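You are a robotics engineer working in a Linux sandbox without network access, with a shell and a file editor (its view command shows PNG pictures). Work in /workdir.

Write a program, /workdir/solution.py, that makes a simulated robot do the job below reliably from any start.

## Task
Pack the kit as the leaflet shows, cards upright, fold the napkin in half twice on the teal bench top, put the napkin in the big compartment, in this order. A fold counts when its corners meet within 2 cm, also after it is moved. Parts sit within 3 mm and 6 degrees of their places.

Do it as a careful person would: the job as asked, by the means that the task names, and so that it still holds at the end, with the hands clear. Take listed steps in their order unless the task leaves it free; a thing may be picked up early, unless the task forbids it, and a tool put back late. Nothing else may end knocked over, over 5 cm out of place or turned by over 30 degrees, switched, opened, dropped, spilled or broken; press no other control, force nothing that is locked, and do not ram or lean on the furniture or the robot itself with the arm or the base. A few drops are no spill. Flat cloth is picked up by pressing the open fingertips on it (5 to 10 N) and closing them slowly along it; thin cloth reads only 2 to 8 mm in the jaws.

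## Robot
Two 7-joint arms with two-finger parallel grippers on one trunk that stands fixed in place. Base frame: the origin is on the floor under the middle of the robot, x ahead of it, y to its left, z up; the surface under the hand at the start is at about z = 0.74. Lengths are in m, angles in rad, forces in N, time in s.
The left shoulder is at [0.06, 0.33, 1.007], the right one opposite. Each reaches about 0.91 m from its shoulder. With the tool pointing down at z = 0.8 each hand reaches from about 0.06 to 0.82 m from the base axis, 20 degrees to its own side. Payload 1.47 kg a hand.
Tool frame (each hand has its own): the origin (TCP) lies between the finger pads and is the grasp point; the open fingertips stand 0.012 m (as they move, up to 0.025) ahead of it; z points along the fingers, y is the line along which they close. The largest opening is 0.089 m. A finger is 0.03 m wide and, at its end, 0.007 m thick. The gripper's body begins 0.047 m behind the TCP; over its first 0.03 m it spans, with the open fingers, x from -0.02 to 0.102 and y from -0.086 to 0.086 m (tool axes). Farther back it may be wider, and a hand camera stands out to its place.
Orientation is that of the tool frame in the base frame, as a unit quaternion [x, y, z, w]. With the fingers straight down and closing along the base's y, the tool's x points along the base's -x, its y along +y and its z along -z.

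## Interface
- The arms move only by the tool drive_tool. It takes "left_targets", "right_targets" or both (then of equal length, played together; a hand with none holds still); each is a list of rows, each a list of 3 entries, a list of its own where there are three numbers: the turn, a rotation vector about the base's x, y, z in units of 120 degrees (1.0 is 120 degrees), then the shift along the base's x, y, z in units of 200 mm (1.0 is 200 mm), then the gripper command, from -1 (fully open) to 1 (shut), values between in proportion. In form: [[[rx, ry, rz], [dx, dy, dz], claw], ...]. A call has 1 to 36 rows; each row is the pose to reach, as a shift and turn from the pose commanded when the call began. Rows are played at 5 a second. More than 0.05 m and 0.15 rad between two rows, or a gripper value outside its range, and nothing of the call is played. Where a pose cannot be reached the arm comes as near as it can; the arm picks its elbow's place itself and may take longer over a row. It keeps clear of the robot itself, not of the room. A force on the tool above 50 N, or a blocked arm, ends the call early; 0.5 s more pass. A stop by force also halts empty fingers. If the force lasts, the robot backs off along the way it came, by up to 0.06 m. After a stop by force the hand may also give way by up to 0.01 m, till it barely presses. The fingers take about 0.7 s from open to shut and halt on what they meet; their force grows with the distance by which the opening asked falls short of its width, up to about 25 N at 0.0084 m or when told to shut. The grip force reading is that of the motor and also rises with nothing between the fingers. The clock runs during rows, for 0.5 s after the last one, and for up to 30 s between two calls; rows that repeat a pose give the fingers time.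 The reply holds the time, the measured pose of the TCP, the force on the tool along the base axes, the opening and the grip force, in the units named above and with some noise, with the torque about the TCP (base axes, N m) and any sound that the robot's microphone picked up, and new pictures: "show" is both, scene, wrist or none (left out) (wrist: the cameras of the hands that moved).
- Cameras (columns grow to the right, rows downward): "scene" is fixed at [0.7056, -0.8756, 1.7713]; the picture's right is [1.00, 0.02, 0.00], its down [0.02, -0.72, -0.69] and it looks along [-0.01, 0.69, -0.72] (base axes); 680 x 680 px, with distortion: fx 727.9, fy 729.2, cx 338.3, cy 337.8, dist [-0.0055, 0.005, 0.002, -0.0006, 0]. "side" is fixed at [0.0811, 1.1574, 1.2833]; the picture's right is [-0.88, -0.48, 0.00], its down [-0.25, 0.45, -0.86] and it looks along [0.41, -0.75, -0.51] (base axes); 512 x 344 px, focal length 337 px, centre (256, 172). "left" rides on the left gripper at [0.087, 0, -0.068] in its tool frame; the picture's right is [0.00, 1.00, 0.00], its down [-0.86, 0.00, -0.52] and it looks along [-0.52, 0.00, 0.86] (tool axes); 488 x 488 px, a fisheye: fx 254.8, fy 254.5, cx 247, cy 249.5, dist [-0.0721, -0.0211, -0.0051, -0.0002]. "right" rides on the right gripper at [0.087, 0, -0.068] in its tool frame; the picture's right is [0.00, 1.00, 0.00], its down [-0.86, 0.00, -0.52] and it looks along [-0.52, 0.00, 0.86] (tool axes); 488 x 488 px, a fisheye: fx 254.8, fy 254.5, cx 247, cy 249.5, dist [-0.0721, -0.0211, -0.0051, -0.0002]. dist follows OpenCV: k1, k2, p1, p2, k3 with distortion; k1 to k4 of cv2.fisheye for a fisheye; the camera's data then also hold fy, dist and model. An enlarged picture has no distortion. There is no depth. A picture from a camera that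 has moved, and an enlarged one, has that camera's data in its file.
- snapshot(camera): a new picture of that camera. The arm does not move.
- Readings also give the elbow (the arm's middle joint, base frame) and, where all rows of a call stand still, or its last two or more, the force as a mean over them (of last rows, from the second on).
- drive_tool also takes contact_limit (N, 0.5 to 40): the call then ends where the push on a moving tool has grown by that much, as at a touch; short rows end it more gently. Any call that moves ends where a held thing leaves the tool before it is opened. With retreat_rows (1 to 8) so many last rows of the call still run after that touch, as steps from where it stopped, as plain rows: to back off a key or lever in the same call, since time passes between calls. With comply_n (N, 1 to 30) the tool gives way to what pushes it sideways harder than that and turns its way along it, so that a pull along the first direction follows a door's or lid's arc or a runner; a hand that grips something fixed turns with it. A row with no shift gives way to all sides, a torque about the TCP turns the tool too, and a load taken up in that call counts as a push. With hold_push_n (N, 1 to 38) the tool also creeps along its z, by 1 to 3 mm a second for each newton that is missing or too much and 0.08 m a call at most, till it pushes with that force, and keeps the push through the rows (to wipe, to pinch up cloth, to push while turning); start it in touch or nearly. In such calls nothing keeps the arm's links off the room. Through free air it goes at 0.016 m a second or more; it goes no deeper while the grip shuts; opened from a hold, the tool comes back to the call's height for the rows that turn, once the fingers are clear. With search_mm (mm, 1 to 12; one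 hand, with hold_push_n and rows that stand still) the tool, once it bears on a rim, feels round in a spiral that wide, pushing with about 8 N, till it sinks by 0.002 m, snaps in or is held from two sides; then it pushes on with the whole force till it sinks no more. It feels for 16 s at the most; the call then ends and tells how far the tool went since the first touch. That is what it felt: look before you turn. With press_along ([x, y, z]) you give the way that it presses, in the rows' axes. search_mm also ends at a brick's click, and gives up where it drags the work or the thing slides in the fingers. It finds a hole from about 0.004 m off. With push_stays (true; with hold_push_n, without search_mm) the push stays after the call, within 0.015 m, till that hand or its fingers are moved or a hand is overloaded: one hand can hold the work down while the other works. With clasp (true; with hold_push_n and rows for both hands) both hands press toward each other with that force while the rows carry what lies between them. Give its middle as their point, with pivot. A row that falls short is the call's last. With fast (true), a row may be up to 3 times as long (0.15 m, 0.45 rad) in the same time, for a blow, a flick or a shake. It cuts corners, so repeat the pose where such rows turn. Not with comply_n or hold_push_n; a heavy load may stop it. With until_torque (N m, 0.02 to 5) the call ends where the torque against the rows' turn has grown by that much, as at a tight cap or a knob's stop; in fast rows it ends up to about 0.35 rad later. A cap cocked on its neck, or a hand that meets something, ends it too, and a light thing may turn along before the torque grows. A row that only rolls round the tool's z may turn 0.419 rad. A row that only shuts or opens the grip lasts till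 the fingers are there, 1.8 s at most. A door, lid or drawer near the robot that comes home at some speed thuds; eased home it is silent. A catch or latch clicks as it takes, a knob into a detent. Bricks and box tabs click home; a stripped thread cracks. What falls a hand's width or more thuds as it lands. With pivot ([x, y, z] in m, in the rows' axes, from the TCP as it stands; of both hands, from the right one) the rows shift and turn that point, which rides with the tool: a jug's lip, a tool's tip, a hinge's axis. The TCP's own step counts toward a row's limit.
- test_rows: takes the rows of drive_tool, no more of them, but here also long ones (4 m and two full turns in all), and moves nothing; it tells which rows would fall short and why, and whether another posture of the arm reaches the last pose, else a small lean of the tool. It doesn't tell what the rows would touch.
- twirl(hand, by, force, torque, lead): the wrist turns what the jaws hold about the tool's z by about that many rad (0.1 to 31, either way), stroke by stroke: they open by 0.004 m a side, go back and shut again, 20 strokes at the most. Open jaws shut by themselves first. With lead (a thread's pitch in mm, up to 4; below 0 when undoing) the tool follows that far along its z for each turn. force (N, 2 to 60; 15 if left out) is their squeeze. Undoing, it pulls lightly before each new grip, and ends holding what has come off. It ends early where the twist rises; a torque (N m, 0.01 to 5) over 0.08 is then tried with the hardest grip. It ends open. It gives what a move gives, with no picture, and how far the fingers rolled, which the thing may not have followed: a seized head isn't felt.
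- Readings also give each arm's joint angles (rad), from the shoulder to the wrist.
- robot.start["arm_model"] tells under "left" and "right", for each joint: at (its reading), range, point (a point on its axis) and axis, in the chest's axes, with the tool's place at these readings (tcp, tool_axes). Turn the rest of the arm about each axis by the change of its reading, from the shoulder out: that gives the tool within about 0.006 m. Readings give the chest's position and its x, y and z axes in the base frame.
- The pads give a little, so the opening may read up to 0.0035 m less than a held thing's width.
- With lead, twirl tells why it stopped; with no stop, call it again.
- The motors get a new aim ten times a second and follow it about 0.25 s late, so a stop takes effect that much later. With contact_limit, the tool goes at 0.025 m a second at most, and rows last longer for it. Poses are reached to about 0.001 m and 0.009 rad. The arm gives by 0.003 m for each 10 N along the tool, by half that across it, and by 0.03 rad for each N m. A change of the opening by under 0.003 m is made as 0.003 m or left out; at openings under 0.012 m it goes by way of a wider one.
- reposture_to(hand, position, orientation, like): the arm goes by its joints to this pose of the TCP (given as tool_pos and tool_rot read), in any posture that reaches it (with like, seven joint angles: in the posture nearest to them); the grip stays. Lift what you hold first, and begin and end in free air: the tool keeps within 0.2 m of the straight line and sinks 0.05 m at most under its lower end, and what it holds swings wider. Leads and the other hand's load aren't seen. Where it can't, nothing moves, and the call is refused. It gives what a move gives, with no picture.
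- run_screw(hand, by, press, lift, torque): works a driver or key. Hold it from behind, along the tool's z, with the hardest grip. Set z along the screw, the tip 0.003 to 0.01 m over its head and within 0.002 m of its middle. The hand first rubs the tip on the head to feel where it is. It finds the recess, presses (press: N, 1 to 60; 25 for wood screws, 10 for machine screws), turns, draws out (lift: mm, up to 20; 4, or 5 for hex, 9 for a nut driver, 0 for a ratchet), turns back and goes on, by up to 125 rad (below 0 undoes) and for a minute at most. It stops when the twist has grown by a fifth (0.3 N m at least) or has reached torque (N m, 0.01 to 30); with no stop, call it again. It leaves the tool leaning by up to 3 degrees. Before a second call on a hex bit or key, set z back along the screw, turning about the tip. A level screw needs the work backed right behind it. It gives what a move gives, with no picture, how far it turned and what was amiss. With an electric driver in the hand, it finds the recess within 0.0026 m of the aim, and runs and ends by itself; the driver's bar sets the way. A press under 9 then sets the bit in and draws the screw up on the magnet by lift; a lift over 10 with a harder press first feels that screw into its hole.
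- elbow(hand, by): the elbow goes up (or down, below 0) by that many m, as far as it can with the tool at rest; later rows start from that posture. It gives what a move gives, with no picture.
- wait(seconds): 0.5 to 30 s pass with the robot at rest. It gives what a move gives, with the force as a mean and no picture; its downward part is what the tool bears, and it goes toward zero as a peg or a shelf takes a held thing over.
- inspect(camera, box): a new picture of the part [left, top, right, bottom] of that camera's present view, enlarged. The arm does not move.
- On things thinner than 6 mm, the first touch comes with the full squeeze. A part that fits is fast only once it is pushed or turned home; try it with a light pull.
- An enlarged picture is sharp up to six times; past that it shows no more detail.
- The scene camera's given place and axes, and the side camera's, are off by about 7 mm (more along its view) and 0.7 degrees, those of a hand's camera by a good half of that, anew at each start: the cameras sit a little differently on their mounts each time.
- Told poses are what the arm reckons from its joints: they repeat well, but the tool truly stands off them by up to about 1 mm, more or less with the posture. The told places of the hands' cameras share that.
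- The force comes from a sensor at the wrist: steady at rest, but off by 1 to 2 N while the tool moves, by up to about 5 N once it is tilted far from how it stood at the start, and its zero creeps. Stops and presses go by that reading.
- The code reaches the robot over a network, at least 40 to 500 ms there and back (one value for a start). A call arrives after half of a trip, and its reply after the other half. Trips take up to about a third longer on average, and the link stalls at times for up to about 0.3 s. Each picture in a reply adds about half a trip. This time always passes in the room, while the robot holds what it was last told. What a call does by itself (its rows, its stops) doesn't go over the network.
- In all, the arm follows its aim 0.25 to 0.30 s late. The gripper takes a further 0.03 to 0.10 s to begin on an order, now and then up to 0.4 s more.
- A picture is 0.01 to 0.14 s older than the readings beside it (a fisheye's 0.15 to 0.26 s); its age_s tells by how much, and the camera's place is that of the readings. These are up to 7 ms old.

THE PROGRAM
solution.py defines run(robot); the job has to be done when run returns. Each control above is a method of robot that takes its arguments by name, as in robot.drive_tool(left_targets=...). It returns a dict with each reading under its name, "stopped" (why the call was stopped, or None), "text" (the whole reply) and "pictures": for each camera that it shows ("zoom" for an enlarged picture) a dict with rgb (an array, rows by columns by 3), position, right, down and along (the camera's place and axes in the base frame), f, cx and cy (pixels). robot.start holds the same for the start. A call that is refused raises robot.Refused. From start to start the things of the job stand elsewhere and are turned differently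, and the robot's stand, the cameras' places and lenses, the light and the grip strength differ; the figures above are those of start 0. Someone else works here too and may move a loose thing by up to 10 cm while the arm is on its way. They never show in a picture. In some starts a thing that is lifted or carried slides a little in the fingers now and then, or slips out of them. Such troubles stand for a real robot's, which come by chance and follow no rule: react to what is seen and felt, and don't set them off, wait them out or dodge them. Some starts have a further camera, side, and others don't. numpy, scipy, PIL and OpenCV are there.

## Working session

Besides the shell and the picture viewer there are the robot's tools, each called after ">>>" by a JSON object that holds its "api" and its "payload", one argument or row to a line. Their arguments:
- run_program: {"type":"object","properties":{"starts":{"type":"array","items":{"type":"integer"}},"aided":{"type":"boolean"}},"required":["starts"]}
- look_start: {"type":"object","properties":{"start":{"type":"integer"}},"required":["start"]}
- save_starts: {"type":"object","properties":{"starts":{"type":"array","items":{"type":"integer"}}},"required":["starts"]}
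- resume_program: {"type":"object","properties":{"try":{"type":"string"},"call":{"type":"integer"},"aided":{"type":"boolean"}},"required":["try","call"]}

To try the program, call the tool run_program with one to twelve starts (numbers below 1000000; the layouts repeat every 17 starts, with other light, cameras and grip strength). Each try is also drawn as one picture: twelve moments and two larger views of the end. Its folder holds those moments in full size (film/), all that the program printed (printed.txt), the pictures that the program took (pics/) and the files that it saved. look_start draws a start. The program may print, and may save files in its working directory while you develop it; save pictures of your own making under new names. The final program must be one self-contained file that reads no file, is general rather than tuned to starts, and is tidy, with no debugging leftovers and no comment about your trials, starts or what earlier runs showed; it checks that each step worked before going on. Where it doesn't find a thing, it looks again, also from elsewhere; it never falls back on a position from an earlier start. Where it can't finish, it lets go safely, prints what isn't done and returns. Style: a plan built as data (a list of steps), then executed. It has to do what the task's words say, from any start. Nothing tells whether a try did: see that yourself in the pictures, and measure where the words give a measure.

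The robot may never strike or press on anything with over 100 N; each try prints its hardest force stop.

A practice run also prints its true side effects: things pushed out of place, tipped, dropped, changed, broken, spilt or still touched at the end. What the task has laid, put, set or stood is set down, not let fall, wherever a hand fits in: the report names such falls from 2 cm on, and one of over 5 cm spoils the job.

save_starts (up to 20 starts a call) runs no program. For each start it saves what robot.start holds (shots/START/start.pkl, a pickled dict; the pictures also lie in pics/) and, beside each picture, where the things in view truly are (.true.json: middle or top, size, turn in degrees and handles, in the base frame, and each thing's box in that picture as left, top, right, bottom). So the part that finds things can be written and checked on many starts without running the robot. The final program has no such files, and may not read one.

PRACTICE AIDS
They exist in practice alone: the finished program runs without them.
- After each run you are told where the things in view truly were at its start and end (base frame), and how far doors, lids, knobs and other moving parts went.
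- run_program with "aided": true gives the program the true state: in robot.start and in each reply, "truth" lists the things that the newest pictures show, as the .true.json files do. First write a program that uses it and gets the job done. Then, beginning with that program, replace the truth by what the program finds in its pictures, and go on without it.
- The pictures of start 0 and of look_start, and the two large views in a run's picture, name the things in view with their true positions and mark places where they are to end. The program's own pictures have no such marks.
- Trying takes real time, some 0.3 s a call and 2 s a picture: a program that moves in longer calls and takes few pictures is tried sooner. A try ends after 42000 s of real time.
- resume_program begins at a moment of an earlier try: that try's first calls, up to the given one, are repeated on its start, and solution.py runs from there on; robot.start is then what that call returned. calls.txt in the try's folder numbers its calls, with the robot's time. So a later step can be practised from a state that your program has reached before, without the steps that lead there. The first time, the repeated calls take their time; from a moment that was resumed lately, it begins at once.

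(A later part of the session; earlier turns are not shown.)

>>> {"api": "run_program", "payload": {
  "starts": [121,122,123,124,125,126,127,128]
}}

```text
start 121: the program ran to its end; ended at 981 s after 594 calls; force stops 0; side effects: none; picture: runs/099_start121/film.png
truly, at the start (base frame, m): gift box middle [0.568, 0.052, 0.758], turned -92.0 degrees; dill seed jar middle [0.302, -0.126, 0.773], turned 165.0 degrees; mustard seed jar middle [0.623, -0.242, 0.773], turned 55.0 degrees; chilli flake jar middle [0.612, -0.331, 0.773], turned 174.0 degrees; peppercorn jar middle [0.555, -0.254, 0.773], turned 91.0 degrees; garlic bulb middle [0.38, -0.127, 0.766], turned 72.0 degrees; salt pot middle [0.54, -0.164, 0.769], turned -179.0 degrees; vinegar bottle middle [0.884, -0.172, 0.793], turned -49.0 degrees; wooden tamper middle [0.701, -0.195, 0.785], turned 160.0 degrees; box divider middle [0.595, -0.109, 0.767], turned -1.0 degrees; gift card middle [0.765, -0.112, 0.773], turned -1.0 degrees; kit price ticket middle [0.794, -0.246, 0.769], turned -89.0 degrees; napkin middle [0.586, 0.447, 0.742], its own corners [[0.391, 0.543, 0.741], [0.49, 0.254, 0.741], [0.783, 0.348, 0.741], [0.68, 0.645, 0.741]], 93% lying open; teal bench top top [0.613, 0.19, 0.74], turned -90.0 degrees; big compartment top [0.512, 0.054, 0.746], turned -92.0 degrees; cup tread middle [0.488, -0.71, 0.746], turned -90.0 degrees
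truly, at the end (base frame, m): gift box middle [0.569, 0.051, 0.758], turned -92.0 degrees; dill seed jar middle [0.661, 0.126, 0.779], turned -138.0 degrees; mustard seed jar middle [0.659, 0.073, 0.779], turned 83.0 degrees; chilli flake jar middle [0.656, 0.021, 0.779], turned -160.0 degrees; peppercorn jar middle [0.654, -0.032, 0.779], turned 109.0 degrees; garlic bulb middle [0.716, 0.125, 0.772], turned 105.0 degrees; salt pot middle [0.714, 0.071, 0.775], turned -156.0 degrees; vinegar bottle middle [0.711, 0.018, 0.799], turned -63.0 degrees; wooden tamper middle [0.71, -0.035, 0.791], turned 177.0 degrees; box divider middle [0.624, 0.049, 0.769], turned 88.0 degrees; gift card middle [0.398, 0.093, 0.773], turned 88.0 degrees; kit price ticket middle [0.392, -0.001, 0.769], turned -92.0 degrees; napkin middle [0.502, 0.058, 0.751], its own corners [[0.441, 0.143, 0.747], [0.434, 0.135, 0.749], [0.438, 0.137, 0.749], [0.441, 0.142, 0.748]], 25% lying open; teal bench top top [0.613, 0.19, 0.74], turned -90.0 degrees; big compartment top [0.513, 0.053, 0.746], turned -92.0 degrees; cup tread middle [0.488, -0.71, 0.746], turned -90.0 degrees
The kit is packed, and the napkin lies folded in the big compartment.

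start 122: the program ran to its end; ended at 945 s after 576 calls; force stops 0; side effects: none; picture: runs/099_start122/film.png
truly, at the start (base frame, m): gift box middle [0.51, -0.08, 0.758], turned -89.0 degrees; dill seed jar middle [0.599, -0.325, 0.773], turned 15.0 degrees; mustard seed jar middle [0.759, -0.476, 0.773], turned -62.0 degrees; chilli flake jar middle [0.596, -0.38, 0.773], turned 160.0 degrees; peppercorn jar middle [0.459, -0.283, 0.773], turned -54.0 degrees; garlic bulb middle [0.687, -0.356, 0.766], turned -167.0 degrees; salt pot middle [0.444, -0.487, 0.769], turned 60.0 degrees; vinegar bottle middle [0.577, -0.497, 0.793], turned 111.0 degrees; wooden tamper middle [0.905, -0.324, 0.785], turned 159.0 degrees; box divider middle [0.629, -0.261, 0.767], turned 0.0 degrees; gift card middle [0.799, -0.258, 0.773], turned 0.0 degrees; kit price ticket middle [0.759, -0.338, 0.769], turned -105.0 degrees; napkin middle [0.637, 0.262, 0.742], its own corners [[0.471, 0.403, 0.741], [0.497, 0.098, 0.741], [0.803, 0.117, 0.741], [0.777, 0.431, 0.741]], 93% lying open; teal bench top top [0.613, 0.04, 0.74], turned -90.0 degrees; big compartment top [0.454, -0.081, 0.746], turned -89.0 degrees; divider rack middle [0.684, -0.26, 0.748], turned 0.0 degrees
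truly, at the end (base frame, m): gift box middle [0.51, -0.079, 0.758], turned -89.0 degrees; dill seed jar middle [0.598, 0.003, 0.779], turned 86.0 degrees; mustard seed jar middle [0.599, -0.051, 0.779], turned -11.0 degrees; chilli flake jar middle [0.6, -0.103, 0.779], turned -168.0 degrees; peppercorn jar middle [0.601, -0.157, 0.779], turned -43.0 degrees; garlic bulb middle [0.653, 0.004, 0.772], turned -167.0 degrees; salt pot middle [0.654, -0.049, 0.775], turned 102.0 degrees; vinegar bottle middle [0.655, -0.103, 0.799], turned 152.0 degrees; wooden tamper middle [0.656, -0.156, 0.791], turned -140.0 degrees; box divider middle [0.565, -0.078, 0.769], turned 91.0 degrees; gift card middle [0.336, -0.047, 0.773], turned 91.0 degrees; kit price ticket middle [0.337, -0.14, 0.769], turned -89.0 degrees; napkin middle [0.433, -0.075, 0.751], its own corners [[0.364, 0.001, 0.747], [0.36, -0.007, 0.751], [0.363, 0.002, 0.749], [0.363, -0.001, 0.747]], 22% lying open; teal bench top top [0.613, 0.04, 0.74], turned -90.0 degrees; big compartment top [0.454, -0.081, 0.746], turned -89.0 degrees; cup tread middle [0.488, -0.86, 0.746], turned -90.0 degrees
The kit is packed, and the napkin lies folded in the big compartment.

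start 123: the program ran to its end; ended at 605 s after 353 calls; force stops 0; side effects: none; picture: runs/099_start123/film.png
truly, at the start (base frame, m): gift box middle [0.631, -0.161, 0.758], turned -90.0 degrees; dill seed jar middle [0.597, -0.43, 0.773], turned 55.0 degrees; mustard seed jar middle [0.303, -0.295, 0.773], turned -2.0 degrees; chilli flake jar middle [0.916, -0.206, 0.773], turned -141.0 degrees; peppercorn jar middle [0.402, -0.322, 0.773], turned 72.0 degrees; garlic bulb middle [0.419, -0.427, 0.766], turned -168.0 degrees; salt pot middle [0.703, -0.442, 0.769], turned 52.0 degrees; vinegar bottle middle [0.656, -0.549, 0.793], turned -92.0 degrees; wooden tamper middle [0.495, -0.56, 0.785], turned 176.0 degrees; box divider middle [0.576, -0.321, 0.767], turned 1.0 degrees; gift card middle [0.746, -0.319, 0.773], turned 1.0 degrees; kit price ticket middle [0.822, -0.39, 0.769], turned -72.0 degrees; napkin middle [0.563, 0.199, 0.742], its own corners [[0.405, 0.349, 0.741], [0.414, 0.043, 0.741], [0.721, 0.045, 0.741], [0.712, 0.36, 0.741]], 92% lying open; teal bench top top [0.613, -0.01, 0.74], turned -90.0 degrees; big compartment top [0.575, -0.161, 0.746], turned -90.0 degrees; divider rack middle [0.631, -0.321, 0.748], turned 1.0 degrees
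truly, at the end (base frame, m): gift box middle [0.631, -0.16, 0.758], turned -90.0 degrees; dill seed jar middle [0.72, -0.08, 0.779], turned 86.0 degrees; mustard seed jar middle [0.72, -0.134, 0.779], turned -3.0 degrees; chilli flake jar middle [0.877, -0.161, 0.755], turned -139.0 degrees; peppercorn jar middle [0.402, -0.322, 0.773], turned 72.0 degrees; garlic bulb middle [0.776, -0.081, 0.772], turned -128.0 degrees; salt pot middle [0.776, -0.133, 0.775], turned 84.0 degrees; vinegar bottle middle [0.775, -0.187, 0.799], turned -62.0 degrees; wooden tamper middle [0.776, -0.239, 0.791], turned -114.0 degrees; box divider middle [0.686, -0.16, 0.769], turned 90.0 degrees; gift card middle [0.746, -0.319, 0.773], turned 1.0 degrees; kit price ticket middle [0.822, -0.39, 0.769], turned -72.0 degrees; napkin middle [0.563, 0.199, 0.742], its own corners [[0.405, 0.349, 0.741], [0.414, 0.043, 0.741], [0.721, 0.045, 0.741], [0.712, 0.36, 0.741]], 92% lying open; teal bench top top [0.613, -0.01, 0.74], turned -90.0 degrees; big compartment top [0.575, -0.16, 0.746], turned -90.0 degrees; cup tread middle [0.488, -0.91, 0.746], turned -90.0 degrees
Looking again: the chilli jar slipped out of the fingers.
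Stopped: no hand can take the chilli jar to its seat. Not done: pack the chilli jar; pack the peppercorn jar; pack the gift card; pack the price ticket; find the napkin; fold the napkin once; fold the napkin again; tighten the second fold; find the box again; put the napkin in the big compartment; smooth it there; tighten its fold there; see that it lies folded in the compartment.

start 124: the program ran to its end; ended at 1003 s after 563 calls; force stops 0; side effects: none; picture: runs/099_start124/film.png
truly, at the start (base frame, m): gift box middle [0.574, -0.039, 0.758], turned -84.0 degrees; dill seed jar middle [0.405, -0.261, 0.773], turned 38.0 degrees; mustard seed jar middle [0.468, -0.295, 0.773], turned 16.0 degrees; chilli flake jar middle [0.883, -0.318, 0.773], turned -31.0 degrees; peppercorn jar middle [0.678, -0.428, 0.773], turned 133.0 degrees; garlic bulb middle [0.609, -0.289, 0.766], turned -140.0 degrees; salt pot middle [0.714, -0.364, 0.769], turned -67.0 degrees; vinegar bottle middle [0.514, -0.371, 0.793], turned 132.0 degrees; wooden tamper middle [0.534, -0.297, 0.785], turned -97.0 degrees; box divider middle [0.569, -0.213, 0.767], turned 2.0 degrees; gift card middle [0.739, -0.208, 0.773], turned 2.0 degrees; kit price ticket middle [0.818, -0.291, 0.769], turned -69.0 degrees; napkin middle [0.607, 0.343, 0.742], its own corners [[0.428, 0.467, 0.741], [0.483, 0.167, 0.741], [0.787, 0.216, 0.741], [0.729, 0.525, 0.741]], 92% lying open; teal bench top top [0.613, 0.09, 0.74], turned -90.0 degrees; big compartment top [0.518, -0.044, 0.746], turned -84.0 degrees; cup tread middle [0.488, -0.81, 0.746], turned -90.0 degrees
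truly, at the end (base frame, m): gift box middle [0.574, -0.039, 0.758], turned -84.0 degrees; dill seed jar middle [0.655, 0.049, 0.779], turned 75.0 degrees; mustard seed jar middle [0.659, -0.003, 0.779], turned 32.0 degrees; chilli flake jar middle [0.664, -0.056, 0.779], turned 35.0 degrees; peppercorn jar middle [0.67, -0.109, 0.779], turned 159.0 degrees; garlic bulb middle [0.709, 0.055, 0.772], turned -113.0 degrees; salt pot middle [0.715, 0.003, 0.775], turned -51.0 degrees; vinegar bottle middle [0.721, -0.051, 0.799], turned 168.0 degrees; wooden tamper middle [0.725, -0.103, 0.791], turned -52.0 degrees; box divider middle [0.629, -0.034, 0.769], turned 96.0 degrees; gift card middle [0.4, -0.02, 0.773], turned 96.0 degrees; kit price ticket middle [0.409, -0.113, 0.769], turned -84.0 degrees; napkin middle [0.525, -0.046, 0.752], its own corners [[0.476, 0.043, 0.747], [0.466, 0.035, 0.749], [0.471, 0.038, 0.749], [0.474, 0.04, 0.747]], 23% lying open; teal bench top top [0.613, 0.09, 0.74], turned -90.0 degrees; big compartment top [0.518, -0.044, 0.746], turned -84.0 degrees; cup tread middle [0.488, -0.81, 0.746], turned -90.0 degrees
The kit is packed, and the napkin lies folded in the big compartment.

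start 125: the program ran to its end; ended at 981 s after 560 calls; force stops 0; side effects: none; picture: runs/099_start125/film.png
truly, at the start (base frame, m): gift box middle [0.583, -0.058, 0.758], turned -88.0 degrees; dill seed jar middle [0.415, -0.346, 0.773], turned 85.0 degrees; mustard seed jar middle [0.558, -0.281, 0.773], turned 135.0 degrees; chilli flake jar middle [0.852, -0.201, 0.773], turned -104.0 degrees; peppercorn jar middle [0.643, -0.349, 0.773], turned 100.0 degrees; garlic bulb middle [0.716, -0.377, 0.766], turned 59.0 degrees; salt pot middle [0.292, -0.299, 0.769], turned -120.0 degrees; vinegar bottle middle [0.54, -0.346, 0.793], turned -172.0 degrees; wooden tamper middle [0.341, -0.135, 0.785], turned 136.0 degrees; box divider middle [0.584, -0.217, 0.767], turned 0.0 degrees; gift card middle [0.754, -0.216, 0.773], turned 0.0 degrees; kit price ticket middle [0.841, -0.297, 0.769], turned -97.0 degrees; napkin middle [0.631, 0.345, 0.742], its own corners [[0.456, 0.475, 0.741], [0.501, 0.172, 0.741], [0.806, 0.211, 0.741], [0.759, 0.523, 0.741]], 92% lying open; teal bench top top [0.613, 0.09, 0.74], turned -90.0 degrees; big compartment top [0.527, -0.06, 0.746], turned -88.0 degrees; divider rack middle [0.639, -0.217, 0.748], turned 0.0 degrees
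truly, at the end (base frame, m): gift box middle [0.583, -0.058, 0.758], turned -88.0 degrees; dill seed jar middle [0.669, 0.024, 0.779], turned 118.0 degrees; mustard seed jar middle [0.67, -0.028, 0.779], turned 147.0 degrees; chilli flake jar middle [0.672, -0.081, 0.779], turned -72.0 degrees; peppercorn jar middle [0.675, -0.134, 0.779], turned 122.0 degrees; garlic bulb middle [0.724, 0.026, 0.772], turned 62.0 degrees; salt pot middle [0.726, -0.027, 0.775], turned -78.0 degrees; vinegar bottle middle [0.728, -0.079, 0.799], turned -150.0 degrees; wooden tamper middle [0.73, -0.133, 0.791], turned 98.0 degrees; box divider middle [0.638, -0.055, 0.769], turned 92.0 degrees; gift card middle [0.408, -0.027, 0.773], turned 92.0 degrees; kit price ticket middle [0.412, -0.122, 0.769], turned -88.0 degrees; napkin middle [0.517, -0.06, 0.751], its own corners [[0.451, 0.023, 0.747], [0.447, 0.018, 0.749], [0.448, 0.02, 0.749], [0.45, 0.02, 0.747]], 24% lying open; teal bench top top [0.613, 0.09, 0.74], turned -90.0 degrees; big compartment top [0.527, -0.06, 0.746], turned -88.0 degrees; cup tread middle [0.488, -0.81, 0.746], turned -90.0 degrees
The kit is packed, and the napkin lies folded in the big compartment.

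start 126: the program ran to its end; ended at 686 s after 474 calls; force stops 0; side effects: none; picture: runs/099_start126/film.png
truly, at the start (base frame, m): gift box middle [0.615, -0.036, 0.758], turned -93.0 degrees; dill seed jar middle [0.425, -0.27, 0.773], turned 75.0 degrees; mustard seed jar middle [0.622, -0.28, 0.773], turned -47.0 degrees; chilli flake jar middle [0.569, -0.386, 0.773], turned -154.0 degrees; peppercorn jar middle [0.343, -0.272, 0.773], turned -38.0 degrees; garlic bulb middle [0.344, -0.366, 0.766], turned 99.0 degrees; salt pot middle [0.73, -0.449, 0.769], turned -83.0 degrees; vinegar bottle middle [0.682, -0.278, 0.793], turned -2.0 degrees; wooden tamper middle [0.843, -0.338, 0.785], turned 63.0 degrees; box divider middle [0.632, -0.208, 0.767], turned -4.0 degrees; gift card middle [0.802, -0.219, 0.773], turned -4.0 degrees; kit price ticket middle [0.739, -0.362, 0.769], turned -92.0 degrees; napkin middle [0.626, 0.312, 0.742], its own corners [[0.454, 0.445, 0.741], [0.493, 0.142, 0.741], [0.799, 0.175, 0.741], [0.758, 0.488, 0.741]], 93% lying open; teal bench top top [0.613, 0.09, 0.74], turned -90.0 degrees; big compartment top [0.559, -0.033, 0.746], turned -93.0 degrees; cup tread middle [0.488, -0.81, 0.746], turned -90.0 degrees
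truly, at the end (base frame, m): gift box middle [0.615, -0.036, 0.758], turned -93.0 degrees; dill seed jar middle [0.708, 0.038, 0.779], turned 112.0 degrees; mustard seed jar middle [0.705, -0.015, 0.779], turned -30.0 degrees; chilli flake jar middle [0.703, -0.068, 0.779], turned -97.0 degrees; peppercorn jar middle [0.7, -0.12, 0.779], turned -51.0 degrees; garlic bulb middle [0.762, 0.036, 0.772], turned 168.0 degrees; salt pot middle [0.76, -0.017, 0.775], turned -47.0 degrees; vinegar bottle middle [0.757, -0.071, 0.799], turned 10.0 degrees; wooden tamper middle [0.755, -0.123, 0.791], turned 90.0 degrees; box divider middle [0.67, -0.04, 0.769], turned 87.0 degrees; gift card middle [0.443, 0.009, 0.773], turned 87.0 degrees; kit price ticket middle [0.739, -0.362, 0.769], turned -92.0 degrees; napkin middle [0.626, 0.312, 0.742], its own corners [[0.454, 0.445, 0.741], [0.493, 0.142, 0.741], [0.799, 0.175, 0.741], [0.758, 0.488, 0.741]], 93% lying open; teal bench top top [0.613, 0.09, 0.74], turned -90.0 degrees; big compartment top [0.559, -0.033, 0.746], turned -93.0 degrees; cup tread middle [0.488, -0.81, 0.746], turned -90.0 degrees
Looking again: the vinegar bottle slipped out of the fingers.
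Looking again: the gift card slipped out of the fingers.
Stopped: not found: gift card. Not done: pack the gift card; pack the price ticket; find the napkin; fold the napkin once; fold the napkin again; tighten the second fold; find the box again; put the napkin in the big compartment; smooth it there; tighten its fold there; see that it lies folded in the compartment.

start 127: the program ran to its end; ended at 306 s after 190 calls; force stops 0; side effects: none; picture: runs/099_start127/film.png
truly, at the start (base frame, m): gift box middle [0.64, -0.07, 0.758], turned -89.0 degrees; dill seed jar middle [0.586, -0.343, 0.773], turned -137.0 degrees; mustard seed jar middle [0.695, -0.336, 0.773], turned -77.0 degrees; chilli flake jar middle [0.517, -0.428, 0.773], turned 149.0 degrees; peppercorn jar middle [0.58, -0.509, 0.773], turned 19.0 degrees; garlic bulb middle [0.849, -0.426, 0.766], turned -35.0 degrees; salt pot middle [0.871, -0.324, 0.769], turned -84.0 degrees; vinegar bottle middle [0.4, -0.348, 0.793], turned -82.0 degrees; wooden tamper middle [0.448, -0.475, 0.785], turned 58.0 degrees; box divider middle [0.522, -0.263, 0.767], turned -5.0 degrees; gift card middle [0.691, -0.277, 0.773], turned -5.0 degrees; kit price ticket middle [0.741, -0.407, 0.769], turned -68.0 degrees; napkin middle [0.591, 0.266, 0.742], its own corners [[0.431, 0.414, 0.741], [0.444, 0.108, 0.741], [0.751, 0.115, 0.741], [0.738, 0.429, 0.741]], 93% lying open; teal bench top top [0.613, 0.04, 0.74], turned -90.0 degrees; big compartment top [0.584, -0.071, 0.746], turned -89.0 degrees; cup tread middle [0.488, -0.86, 0.746], turned -90.0 degrees
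truly, at the end (base frame, m): gift box middle [0.64, -0.07, 0.758], turned -89.0 degrees; dill seed jar middle [0.586, -0.343, 0.773], turned -137.0 degrees; mustard seed jar middle [0.695, -0.336, 0.773], turned -77.0 degrees; chilli flake jar middle [0.517, -0.428, 0.773], turned 149.0 degrees; peppercorn jar middle [0.58, -0.509, 0.773], turned 19.0 degrees; garlic bulb middle [0.783, 0.012, 0.772], turned -26.0 degrees; salt pot middle [0.954, -0.355, 0.769], turned -85.0 degrees; vinegar bottle middle [0.4, -0.348, 0.793], turned -82.0 degrees; wooden tamper middle [0.448, -0.475, 0.785], turned 58.0 degrees; box divider middle [0.695, -0.069, 0.769], turned 91.0 degrees; gift card middle [0.691, -0.279, 0.773], turned -5.0 degrees; kit price ticket middle [0.741, -0.407, 0.769], turned -68.0 degrees; napkin middle [0.591, 0.266, 0.742], its own corners [[0.431, 0.414, 0.741], [0.444, 0.108, 0.741], [0.751, 0.115, 0.741], [0.738, 0.429, 0.741]], 93% lying open; teal bench top top [0.613, 0.04, 0.74], turned -90.0 degrees; big compartment top [0.584, -0.071, 0.746], turned -89.0 degrees; cup tread middle [0.488, -0.86, 0.746], turned -90.0 degrees
Stopped: no hand can take the salt pot to its seat. Not done: pack the salt pot; pack the vinegar bottle; pack the tamper; pack the dill jar; pack the mustard jar; pack the chilli jar; pack the peppercorn jar; pack the gift card; pack the price ticket; find the napkin; fold the napkin once; fold the napkin again; tighten the second fold; find the box again; put the napkin in the big compartment; smooth it there; tighten its fold there; see that it lies folded in the compartment.

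start 128: the program ran to its end; ended at 918 s after 585 calls; force stops 0; side effects: none; picture: runs/099_start128/film.png
truly, at the start (base frame, m): gift box middle [0.628, -0.052, 0.758], turned -91.0 degrees; dill seed jar middle [0.62, -0.397, 0.773], turned 153.0 degrees; mustard seed jar middle [0.483, -0.329, 0.773], turned -65.0 degrees; chilli flake jar middle [0.695, -0.274, 0.773], turned 47.0 degrees; peppercorn jar middle [0.513, -0.44, 0.773], turned -20.0 degrees; garlic bulb middle [0.69, -0.454, 0.766], turned 136.0 degrees; salt pot middle [0.575, -0.311, 0.769], turned 104.0 degrees; vinegar bottle middle [0.815, -0.398, 0.793], turned 61.0 degrees; wooden tamper middle [0.672, -0.348, 0.785], turned 90.0 degrees; box divider middle [0.573, -0.215, 0.767], turned 0.0 degrees; gift card middle [0.743, -0.214, 0.773], turned 0.0 degrees; kit price ticket middle [0.861, -0.306, 0.769], turned -97.0 degrees; napkin middle [0.583, 0.301, 0.742], its own corners [[0.415, 0.439, 0.741], [0.446, 0.134, 0.741], [0.752, 0.159, 0.741], [0.72, 0.473, 0.741]], 92% lying open; teal bench top top [0.613, 0.09, 0.74], turned -90.0 degrees; big compartment top [0.572, -0.052, 0.746], turned -91.0 degrees; cup tread middle [0.488, -0.81, 0.746], turned -90.0 degrees
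truly, at the end (base frame, m): gift box middle [0.629, -0.054, 0.758], turned -91.0 degrees; dill seed jar middle [0.718, 0.025, 0.779], turned -168.0 degrees; mustard seed jar middle [0.718, -0.029, 0.779], turned -56.0 degrees; chilli flake jar middle [0.718, -0.081, 0.779], turned 56.0 degrees; peppercorn jar middle [0.717, -0.134, 0.779], turned 9.0 degrees; garlic bulb middle [0.774, 0.024, 0.772], turned 108.0 degrees; salt pot middle [0.774, -0.029, 0.775], turned 83.0 degrees; vinegar bottle middle [0.773, -0.082, 0.799], turned 90.0 degrees; wooden tamper middle [0.773, -0.135, 0.791], turned 119.0 degrees; box divider middle [0.685, -0.054, 0.769], turned 89.0 degrees; gift card middle [0.457, -0.016, 0.773], turned 89.0 degrees; kit price ticket middle [0.455, -0.109, 0.769], turned -91.0 degrees; napkin middle [0.559, -0.05, 0.752], its own corners [[0.494, 0.025, 0.747], [0.484, 0.024, 0.748], [0.498, 0.032, 0.749], [0.491, 0.022, 0.747]], 23% lying open; teal bench top top [0.613, 0.09, 0.74], turned -90.0 degrees; big compartment top [0.573, -0.053, 0.746], turned -91.0 degrees; cup tread middle [0.488, -0.81, 0.746], turned -90.0 degrees
The kit is packed, and the napkin lies folded in the big compartment.
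```

```bash
cd /workdir && cat dev/p5_plan.py dev/p6_pack.py
```

```text
# ---------------------------------------------------------------- choosing a grasp

def box_cloud():
    """Points on the box's walls and guide posts."""
    lines = []
    for x0, x1, y, z in ((-0.166, 0.18, 0.118, RIM), (-0.1578, 0.1722, 0.11, RIM), (-0.1578, 0.1722, 0.11, 0.028)):
        loop = np.array([[x0, -y, z], [x1, -y, z], [x1, y, z], [x0, y, z]])
        lines += [edge(a, b, UP)[:, :3] for a, b in zip(loop, np.roll(loop, 1, 0))]
    return np.vstack(lines + [corners([0.047, -0.1045, RIM], [0.064, 0.1045, RIM])])


BOX_CLOUD = box_cloud()
# Halves of the gripper's tapering body, of the block on its back and of its camera, each from corner to corner.
HAND_LUMPS = MM * np.array([[[-23, 0, -77], [23, 50, -47]], [[-31, 0, -110], [31, 56, -77]],
                            [[-40, 0, -300], [40, 60, -110]], [[-56, 0, -132], [0, 16, -85]],
                            [[0, 0, -125], [108, 18, -50]]])


class Room:
    """What a hand has to keep clear of: the bench, the box and points on the things about."""

    def __init__(self, box, points):
        self.box, self.points = box, points

    def near(self, pose):
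        return Room(self.box, self.points[norm(self.points - pose.p, axis=1) < 0.33])

    def ground(self, points):
        """The height of the bench, the box's floor or its tray under each point."""
        x, y, _ = np.moveaxis(self.box.inv()(points), -1, 0)
        return BENCH + ((abs(x - 0.007) < 0.17) & (abs(y) < 0.115)) * np.where(x > GUIDE_LINE + 0.003, TRAY, FLOOR)

    def gaps(self, pose, width, opening):
        """How far a hand is from the things and from the ground, while its fingers move between two widths."""
        inner, outer, tip = width / 2, opening / 2, max(fingertip(width), fingertip(opening))
        low, high = np.array([[[-0.015, inner, tip - 0.04], [0.015, outer + 0.007, tip]],
                              [[-0.009, inner, tip - 0.05], [0.009, outer + 0.015, tip - 0.01]],
                              [[-0.018, inner, -0.06], [0.018, outer + 0.04, tip - 0.037]],
                              [[-0.007, 0, -0.095], [0.007, outer + 0.045, -0.06]], *HAND_LUMPS]).transpose(1, 0, 2)
        local = pose.inv()(self.points)[:, None]
        local[..., 1] = abs(local[..., 1])
        hull = pose(np.where(corners([0, 0, 0], [1, 1, 1])[:, None],
                             high, low * [1, 0, 1] - high * [0, 1, 0]).reshape(-1, 3))
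        return (norm(np.maximum(0, np.maximum(low - local, local - high)), axis=-1).min(initial=1.0),
                (hull[:, 2] - self.ground(hull)).min())


class Stance:
    """One way for a hand to stand at a part, with its cost."""

    def __init__(self, hand, pose, grip, width, play, room):
        self.hand, self.pose, self.tool, self.width, self.room = hand, pose, pose @ grip, width, room
        self.opening = max(width + 2 * play, 0.013)
        self.cost = np.inf
        swing, spare = hand.arm.swing(self.tool), hand.arm.spare(self.tool)
        if abs(swing) < rad(115) and spare > 0.005 and self.tool.R[2, 2] < -0.25 and self.opening < OPEN:
            gap, above = room.gaps(self.tool, width, self.opening)
            play = min(play, 0.004)
            if gap > 0.4 * play and above > 0:
                self.cost = ((swing / rad(50)) ** 2 + 10 * self.tool.R[2, 1] ** 2
                             + 8 * max(0, 1 - gap / (2 * play)) ** 2 + 4 * max(0, 1 - spare / 0.03) ** 2)

    @cached_property
    def strain(self):
        """The further cost of a posture with the wrist nearly straight, twisted, or folded close to the trunk."""
        joints = self.hand.arm.posture(self.tool)
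        if joints is None or self.tool([0, 0, -0.25])[0] < 0.2:
            return np.inf
        wrist = self.hand.arm.forward(joints)[1][5]
        if norm(self.room.points - wrist, axis=1).min(initial=wrist[2] - BENCH) < 0.065:
            return np.inf
        return 30 * max(0, 0.3 - joints[5]) + 20 * max(0, abs(joints[4]) - 1.3) + 8 * max(0, joints[3] - 2.3)


def stances(hand, part, pose, grip, width, play, room):
    """The cheapest stances that hold the part at this pose with this grip, turned in any way that its shape allows."""
    every = [Stance(hand, pose @ upright(0 * UP, yaw), grip, width, play, room) for yaw in part.turns]
    return sorted((stance for stance in every if stance.cost < np.inf), key=lambda stance: stance.cost)[:8]


def choose(hands, part, goal, room, skew):
    """The best pair of stances, with one grip, to take the part where it is and to set it at the goal; and their cost.

    A lying part may be taken askew, from a wider opening: the closing fingers turn it about its middle.
    """
    middle = part.pose(part.height / 2 * UP)
    start = upright(middle, skew) @ (part.pose + -middle)
    options, here, there = [], room.near(start), room.near(goal)
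    for hand in hands:
        for grip, width, awkward in part.grips() if start.stands else part.low_grips(not skew):
            takes = stances(hand, part, start, grip, width, 0.004 + 0.03 * abs(skew), here)
            sets = stances(hand, part, goal, grip, width, 0.0018, there) if takes else []
            options += [(awkward + take.cost + put.cost + (hand.side > 0), take, put) for take in takes for put in sets]
    best = None, None, np.inf
    for cost, take, put in sorted(options, key=lambda option: option[0]):
        if cost < best[2] and cost + take.strain < best[2] and cost + take.strain + put.strain < best[2]:
            best = take, put, cost + take.strain + put.strain
    return best


# ---------------------------------------------------------------- packing

# Where the camera stands to look over the parts: x, y from the box, yaw and tilt in degrees.
SURVEYS = (((0.36, -0.27, 0, 10), (0.52, -0.36, 0, 17), (0.64, -0.2, 0, 23), (0.79, -0.3, 0, 31)),
           ((0.72, -0.42, -20, 25), (0.84, -0.1, 20, 35), (0.55, 0.0, 20, 15), (0.33, -0.42, -30, 8)))


class Hold:
    """A part in the fingers, with its pose in the tool frame.

    Later changes are measured against how it looked when it was gripped, so that errors of its model drop out.
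    A card between the pads shows only its edge, so it is felt rather than looked at.
    """

    def __init__(self, hand, part, place):
        self.hand, self.part, self.width, self.pose = hand, part, hand.width, hand.pose.inv() @ place
        self.edge_on, self.clear = self.width < 0.01, 1.0
        if self.edge_on:
            square = turn(np.cross(self.pose.R[:, 1], [0, np.sign(self.pose.R[1, 1]), 0]))
            self.pose = Pose(self.pose.p * [1, 0, 1], square @ self.pose.R)
        elif place.stands:
            view = self.look()
            self.pose = view.tcp.inv() @ locate(part, [view], place, (0.002, 0.001, 0.0007),
                                                lean=0.01 * bool(part.rest))[0]
            self.seen, self.clear = self.match(view, self.pose, (0.001, 0.0005, 0.003), (0.001, 0.0007))

    @property
    def place(self):
        return self.hand.pose @ self.pose

    def keep(self, stopped):
        """Passes on why a move stopped, unless the part is gone."""
        if 'left the tool' in (stopped or '') or self.hand.width < 0.5 * self.width:
            raise Slipped(f'the {self.part.name} slipped out of the fingers')
        return stopped

    def move(self, *places, **options):
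        return self.keep(self.hand.move(*[place @ self.pose.inv() for place in places], **options))

    def sink(self, level, limit):
        """Lowers the part's foot toward a height till it meets so much force; gives the height it is at."""
        self.move(self.place.at_height(level), pace=0.006, contact_limit=limit)
        return self.place.p[2]

    def look(self):
        points = self.pose(self.part.cloud)
        return self.hand.look(self.hand.pose(points[points[:, 0] > -0.06]), pad=10)

    def match(self, view, start, freedom, reaches):
        """Fits the outline, free by so much to sink, to shift level and to turn between the pads."""
        def moved(x):
            return Pose(x[0] * down + x[1] * np.cross([0, 1, 0], down) + [0, x[2], 0], turn([x[3], x[4], x[5]])) @ start

        def outline(eye):
            rows = self.part.outline(eye)
            return rows[rows[:, 2] > RACK] if self.part.rest else rows

        down, eye = -view.tcp.R[2], view.tcp.inv() @ view.eye
        spread = [*freedom[:2], 0.0005, 0.001, freedom[2], 0.001]
        x, met, count = fit([(view, gripper_mask(view), outline, lambda x: moved(x).inv() @ eye)], spread, reaches)
        return moved(x), met * (count > 12)

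    def check(self):
        """Looks whether the part has slid or turned in the fingers; tells if it was made out."""
        view = self.look()
        down = -view.tcp.R[2]
        tries = [self.match(view, self.seen + drop * down, (0.01, 0.0001, 0.001), (0.002, 0.001, 0.0007))
                 for drop in (0, 0.004, 0.008, 0.013, 0.018)]
        seen, met = max(tries, key=lambda found: found[1])
        sunk = met  # dev
        if met < self.clear - 0.12:
            starts = [Pose(drop * down, turn([0, pitch, 0])) @ self.seen
                      for drop in (0, 0.006, 0.012, 0.018) for pitch in (0, -0.08, 0.08, -0.16, 0.16)]
            tries = [self.match(view, start, (0.01, 0.01, 0.2), (0.004, 0.002, 0.001, 0.0007)) for start in starts]
            turned = max(tries, key=lambda found: found[1])
            seen, met = turned if turned[1] > met + 0.14 else (seen, met)
        say(' held', (seen.p - self.seen.p) @ view.tcp.R.T * 1000, turn_of(seen.R @ self.seen.R.T) * 1000, self.clear, sunk, met)
        made_out = met > min(0.6, 0.75 * self.clear)
        if made_out:
            self.pose, self.seen = seen @ self.seen.inv() @ self.pose, seen
        return made_out


class Packer:
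    """Keeps track of the box and the parts, and sets the parts into their seats."""

    def __init__(self, rig):
        self.rig, self.box, self.racks = rig, None, []
        self.parts = {part.name: part for part in kit()}

    def others(self, part=None):
        return [other for other in self.parts.values() if other is not part and other.pose]

    def room(self, part):
        clouds = [other.pose(other.cloud) for other in self.others(part)]
        return Room(self.box, np.vstack([self.box(BOX_CLOUD), *self.racks, *clouds]))

    def place_box(self, box):
        self.box = box
        for part in self.parts.values():
            if part.packed:
                part.pose = box @ part.seat

    def spot_box(self, hand):
        """Takes the box's pose from a wide picture, if that shows it."""
        box = find_box(hand.look(), self.box, [part.seat(part.cloud) for part in self.parts.values() if part.packed])
        say(' spot', find_box.met, box and self.box and (self.box.inv() @ box).p * 1000)
        self.place_box(box or self.box)
        return box

    def seek_box(self, hand):
        spots = [(0.58, 0.1 * hand.side), (0.6, -0.1 * hand.side), (0.45, 0), (0.7, 0.2 * hand.side)]
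        for x, y in [self.box.p[:2], *spots] if self.box else spots:
            hand.go(viewpoint([x, y, BENCH], -0.3 * hand.side, rad(20), 0.45), hold=2)
            if self.spot_box(hand):
                return
        raise Trouble('the box is not to be seen')

    def calibrate(self, name):
        """Works out how the hand's camera really sits, from views of the box and of the fingers."""
        hand = getattr(self.rig, name)
        self.rig.other(hand).park()
        for _ in range(3):
            self.seek_box(hand)
            views, azimuth = [], hand.arm.azimuth(self.box.p)
            for yaw, tilt, distance, x in ((0, 31, 0.36, -0.04), (-45, 15, 0.3, -0.05), (45, 15, 0.3, -0.05),
                                           (0, 45, 0.3, 0.08), (0, 20, 0.22, -0.02)):
                hand.move(viewpoint(self.box([x, 0, 0.02]), azimuth + rad(yaw), rad(tilt), distance), hold=2)
                views.append(hand.look(self.box(BOX_CLOUD)))
            hand.grip(0.06)
            fingers = hand.look(hand.pose(corners([-0.015, -0.04, -0.01], [0.015, 0.04, 0.025])))
            hand.grip(OPEN)
            fix, box, met = solve_mount(views, fingers, self.box)
            say(name, 'cal', fix * 1000, met)
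            if met > 0.5:
                hand.fix = fix
                return self.place_box(box)
        raise Trouble(f'the {name} camera cannot be calibrated')

    def survey(self, anew=False):
        """Looks over the bench till every unpacked part is found; anew, from all places and for fallen ones too."""
        hand, views = self.rig.right, []
        parts = [part for part in self.parts.values() if not part.packed]
        self.rig.left.park()
        for spots in [sum(SURVEYS, ())] if anew else SURVEYS:
            for x, y, yaw, tilt in spots:
                hand.go(hand.arm.eased(overhead([x, self.box.p[1] + y, BENCH], rad(yaw), 0.33, rad(tilt))))
                hand.grip(OPEN)
                views.append(hand.look())
            missing = spot_parts(parts, views, self.room(None), anew)
            say('survey', [part.name for part in missing], [part.name for part in parts if part.pose and not part.pose.stands])
            if not missing:
                self.racks = self.racks or [part.pose(part.rack) for part in parts if part.rest]
                return
        raise Trouble('not found: ' + ', '.join(part.name for part in missing))

    def approach(self, part, take):
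        """Takes the hand over the part and looks at it closely; tells if it is where it was expected."""
        hand, expected = take.hand, part.pose
        self.rig.other(hand).park()
        hand.grip(take.opening + 0.03)
        stations, views = [hand.arm.eased(take.tool + 0.06 * UP, 0.005)], []
        if take.width < 0.01:
            aside = part.pose.R[:, 1] * np.sign(part.pose.R[:, 1] @ (hand.arm.shoulder - part.pose.p))
            stations.insert(0, hand.arm.eased((take.tool + 0.12 * aside).at_height(CRUISE)))
        for station in stations:
            dev_stopped = hand.go(station, hold=3)
            views.append(hand.look(part.pose(part.cloud), pad=14))
        reaches = (0.004, 0.003, 0.002, 0.001, 0.0007)
        pose, met = locate_near(part, views, part.pose, reaches, self.others(part), 0.01 * bool(part.rest))
        say(' pre', dev_stopped, (expected.inv() @ pose).p * 1000, np.degrees(wrap(pose.yaw - expected.yaw)), met)
        if met < 0.5:
            self.survey(anew=True)
            return False
        part.pose = pose
        return expected.gap(pose)[0] < 0.005 and expected.gap(pose)[1] < 0.1

    def take(self, part, take, place):
        """Grips the part, which has been found at this place; gives the hold, or None."""
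        hand, grip = take.hand, place @ take.pose.inv() @ take.tool
        hand.grip(take.opening)
        stopped = hand.move(grip + 0.03 * UP, grip, pace=0.02, contact_limit=4)
        if not stopped or hand.pose.gap(grip)[0] < 0.002:
            hand.grip(0)
            if abs(hand.width - take.width) < 0.003:
                hold = Hold(hand, part, place)
                say(' grip', hand.width - take.width, ((hand.pose @ hold.pose).p - place.p) * 1000, hold.clear)
                if hold.clear > 0.4:
                    return hold
        say(' NO GRIP', stopped, hand.width)
        hand.grip(take.opening)
        hand.move(hand.pose + 0.06 * UP, pace=0.02)
        return None

    def carry(self, hold, goal):
        """Takes the part over its goal, just high enough to pass over what stands in between."""
        hand, start, points = hold.hand, hold.place, self.room(hold.part).points
        way = (goal.p - start.p)[:2]
        shares = np.clip((points[:, :2] - start.p[:2]) @ way / (way @ way + 1e-9), 0, 1)
        radius = norm(hold.part.cloud[:, :2], axis=1).max()
        aside = norm(points[:, :2] - start.p[:2] - shares[:, None] * way, axis=1) - radius
        foot = max(BENCH + 0.06, points[aside < 0.03, 2].max(initial=0) + 0.02,
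                   points[aside < 0.15, 2].max(initial=0) - 0.025)
        hold.move(start.at_height(max(start.p[2], min(foot, start.p[2] + 0.02))), pace=0.012)
        stations = hand.route(goal @ hold.pose.inv(),
                              foot + hand.pose.p[2] - hold.place.p[2] if start.stands else CRUISE)
        hold.keep(hand.travel(stations, 0.035))
        hold.keep(hand.move(stations[-1], hold=1))

    def sight_box(self, hold, seat):
        """Takes the box's pose anew as this hand sees it over the seat, and follows the box if it has been moved."""
        for _ in range(3):
            view = hold.hand.look(self.box(seat(corners([-0.1, -0.1, 0.016], [0.1, 0.1, 0.016]))))
            lumps = [other.pose(other.cloud) for other in self.others(hold.part)] + [hold.place(hold.part.cloud)]
            hidden = cv2.dilate(cover(view, lumps, gripper_mask(view)), np.ones((5, 5)))
            x, met, count = fit([(view, hidden, box_outline, lambda x: self.box.nudged(x).inv() @ view.eye)],
                                [0.003, 0.003, 0.001, 0.0005, 0.0005, 0.02], (0.005, 0.003, 0.002, 0.001, 0.0007))
            say(' box', x * 1000, met, count)
            if met > 0.5 and count > 12:
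                self.place_box(self.box.nudged(flat(x[[0, 1, 5]])))
                return
            hold.keep(hold.hand.move(hold.hand.arm.eased(hold.hand.pose + 0.15 * UP), hold=2))
            self.spot_box(hold.hand)
            self.carry(hold, self.box @ seat)
        raise Trouble('the box is not to be made out')

    def tamp(self, hold, seat):
        """Presses a card's edge on the box's near wall, to level it in the fingers and tell how low it hangs."""
        wall = self.box @ Pose([-0.1617, seat.p[1], RIM], seat.R)
        self.carry(hold, wall)
        dev_level = hold.sink(wall.p[2] - 0.004, 12)
        say(' tamp', (dev_level - wall.p[2]) * 1000)
        hold.pose = hold.hand.pose.inv() @ hold.place.at_height(wall.p[2])
        self.carry(hold, self.box @ seat)

    def lower(self, hold, goal):
        """Lowers the part into its seat, circling under a light push if it meets the edge; tells if it went in."""
        hand, part, floor = hold.hand, hold.part, goal.p[2]
        mouth, target = part.socket - part.drop, floor - 0.004 * (not part.drop)
        for k in range(4):
            stopped = hold.move(goal + (mouth + 0.012 - 0.0015 * k) * UP, pace=0.015, hold=1, contact_limit=4)
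            if stopped or abs((goal.inv() @ hold.place)(part.sole) - part.sole)[:, :2].max() < 0.0005:
                break
        heights = [hold.sink(target, 2) - floor]
        for radius in (0.0012, 0.0012, 0.0018, 0.0024):
            if heights[-1] > 0.55 * mouth:
                middle = (goal @ hold.pose.inv()).at_height(hand.pose.p[2])
                circle = [middle + radius * heading(goal.yaw + k * np.pi / 4) for k in range(2, 11)]
                hold.keep(hand.play(circle + [middle], hold_push_n=2 if mouth > 0.02 else 3, press_along=[0, 0, -1]))
                heights.append(hold.place.p[2] - floor)
        if 0.001 < heights[-1] < mouth - 0.002:
            heights.append(hold.sink(target, 7) - floor)
        say(' lower', k, np.array(heights) * 1000, (goal.inv() @ hold.place).p[:2] * 1000)
        if heights[-1] < 0.0045 or heights[0] - heights[-1] > max(mouth - 0.003, 0.008):
            if hold.edge_on or not part.rest or hold.check() and norm((goal.inv() @ hold.place).p[:2]) < 0.004:
                return True
        hold.move(hold.place.at_height(floor + mouth + 0.025), pace=0.01)
        return False

    def insert(self, hold, seat):
        """Tries to seat the part, unless it is a container that is held uncertainly; tells if it went in."""
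        self.carry(hold, self.box @ seat)
        for attempt in range(5 if hold.part.rest else 2):
            if hold.edge_on and attempt:
                self.tamp(hold, seat)
            if not (hold.edge_on or hold.check() or hold.part.rest):
                break
            self.sight_box(hold, seat)
            probe(self, hold.part, hold.hand, hold.pose)
            if self.lower(hold, self.box @ seat):
                return True
        if hold.part.rest:
            raise Trouble(f'the {hold.part.name} does not go into its seat')
        return False

    def set_down(self, hold, place):
        self.carry(hold, place)
        hold.move(place + 0.03 * UP, pace=0.025)
        hold.sink(place.p[2] - 0.008, 3)

    def straighten(self, hand, part, top):
        """Nudges a card that leans in its slot upright, between fingers that do not quite grip it."""
        hand.grip(0.016)
        hand.move(top + -0.012 * UP, pace=0.01, hold=1)
        self.rig.grip([hand], part.thickness + 0.0025, rows=4)
        hand.grip(0.016)

    def sits(self, hand, part):
        """Tells if the part stands where it was set: a card by a touch on its top, a container by a look."""
        if part.rest:
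            top = part.pose(part.height * UP)
            yaw = hand.arm.azimuth(top) + wrap(part.pose.yaw - hand.arm.azimuth(top), np.pi)
            tap = hand.arm.eased(tips_at(top, yaw, 0.0, 0))
            hand.grip(0)
            hand.move(tap + 0.025 * UP)
            probe(self, part, None, None)
            touched = hand.move(tap + -0.007 * UP, pace=0.006, contact_limit=5)
            excess = hand.pose(corners([-0.015, 0, fingertip(0)], [0.015, 0, fingertip(0)]))[:, 2].min() - top[2]
            hand.move(tap + 0.008 * UP)
            if touched and part.socket < 0.02:
                self.straighten(hand, part, tap)
            hand.move(hand.pose + 0.04 * UP, pace=0.02)
            say(' tap', bool(touched), excess * 1000)
            probe(self, part, None, None)
            return bool(touched) and abs(excess - 0.001) < 0.004
        for swing in (-0.6, 0.6, None):
            view = hand.look(part.pose(part.cloud), pad=10)
            seen, met = locate(part, [view], part.pose, (0.003, 0.002, 0.001), self.others(part), part.socket)
            say(' sits', (part.pose.inv() @ seen).p * 1000, met)
            if met > 0.4 and seen.gap(part.pose)[0] < 0.004:
                return True
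            if swing:
                yaw = hand.arm.azimuth(part.pose.p) + swing
                hand.go(hand.arm.eased(viewpoint(part.pose(part.height * UP), yaw, rad(20), 0.22)), hold=3)
        return False

    def plan(self, part):
        """The part's next goal in the box's frame, with the stances to take it and to set it there.

        A container that cannot go straight to its seat is stood in the big compartment; if it lies
        awkwardly for that, it is first laid across the compartment.
        """
        detour = 100 if norm((self.box.inv() @ part.pose)(part.height / 2 * UP) - BAY) < 0.06 else 10
        if part.pose.stands:
            ways = [(0, part.seat + part.drop * UP, 0)] + [(2 * detour, Pose(BAY), 0)] * (not part.rest)
        else:
            goals = [(0, Pose(BAY))] + [(detour, upright(BAY, yaw) @ part.fallen) for yaw in (0, np.pi)]
            ways = [(extra + 15 * abs(skew), goal, skew) for skew in rad([0, 20, -20, 38, -38])
                    for extra, goal in goals]
        best, least = None, np.inf
        for extra, goal, skew in ways:
            if extra < least:
                take, put, cost = choose(self.rig.hands, part, self.box @ goal, self.room(part), skew)
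                if cost + extra < least:
                    best, least = (goal, take, put), cost + extra
        if not best:
            raise Trouble(f'no hand can take the {part.name} to its seat')
        say(part.name, least, describe(best[1]), '|', describe(best[2]), best[0].p[0])
        return best

    def advance(self, part):
        """Takes the part to its next goal, or back to where it was if it does not go into its seat."""
        goal, take, put = self.plan(part)
        hand, expected = take.hand, part.pose
        if not self.approach(part, take):
            return
        place = part.pose @ expected.inv() @ take.pose
        hold = self.take(part, take, place)
        if not hold:
            return
        if goal.gap(part.seat)[0] > 0.02:
            self.set_down(hold, put.pose)
            part.pose = self.box @ goal
        elif self.insert(hold, self.box.inv() @ put.pose):
            part.pose, part.packed = self.box @ part.seat, True
        else:
            self.set_down(hold, place)
        hand.grip(put.opening if part.packed else take.width + 0.008)
        hand.move(hand.arm.eased(hand.pose + 0.06 * UP, 0.003), pace=0.02, hold=1)
        if part.packed and not self.sits(hand, part):
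            part.packed = False
            raise Slipped(f'the {part.name} has not stayed in its seat')

    def pack(self, name):
        part = self.parts[name]
        for _ in range(10):
            try:
                self.advance(part)
            except Slipped as slipped:
                print(f'Looking again: {slipped}.')
                self.survey(anew=True)
            if part.packed:
                return
        raise Trouble(f'the {name} cannot be packed')
```

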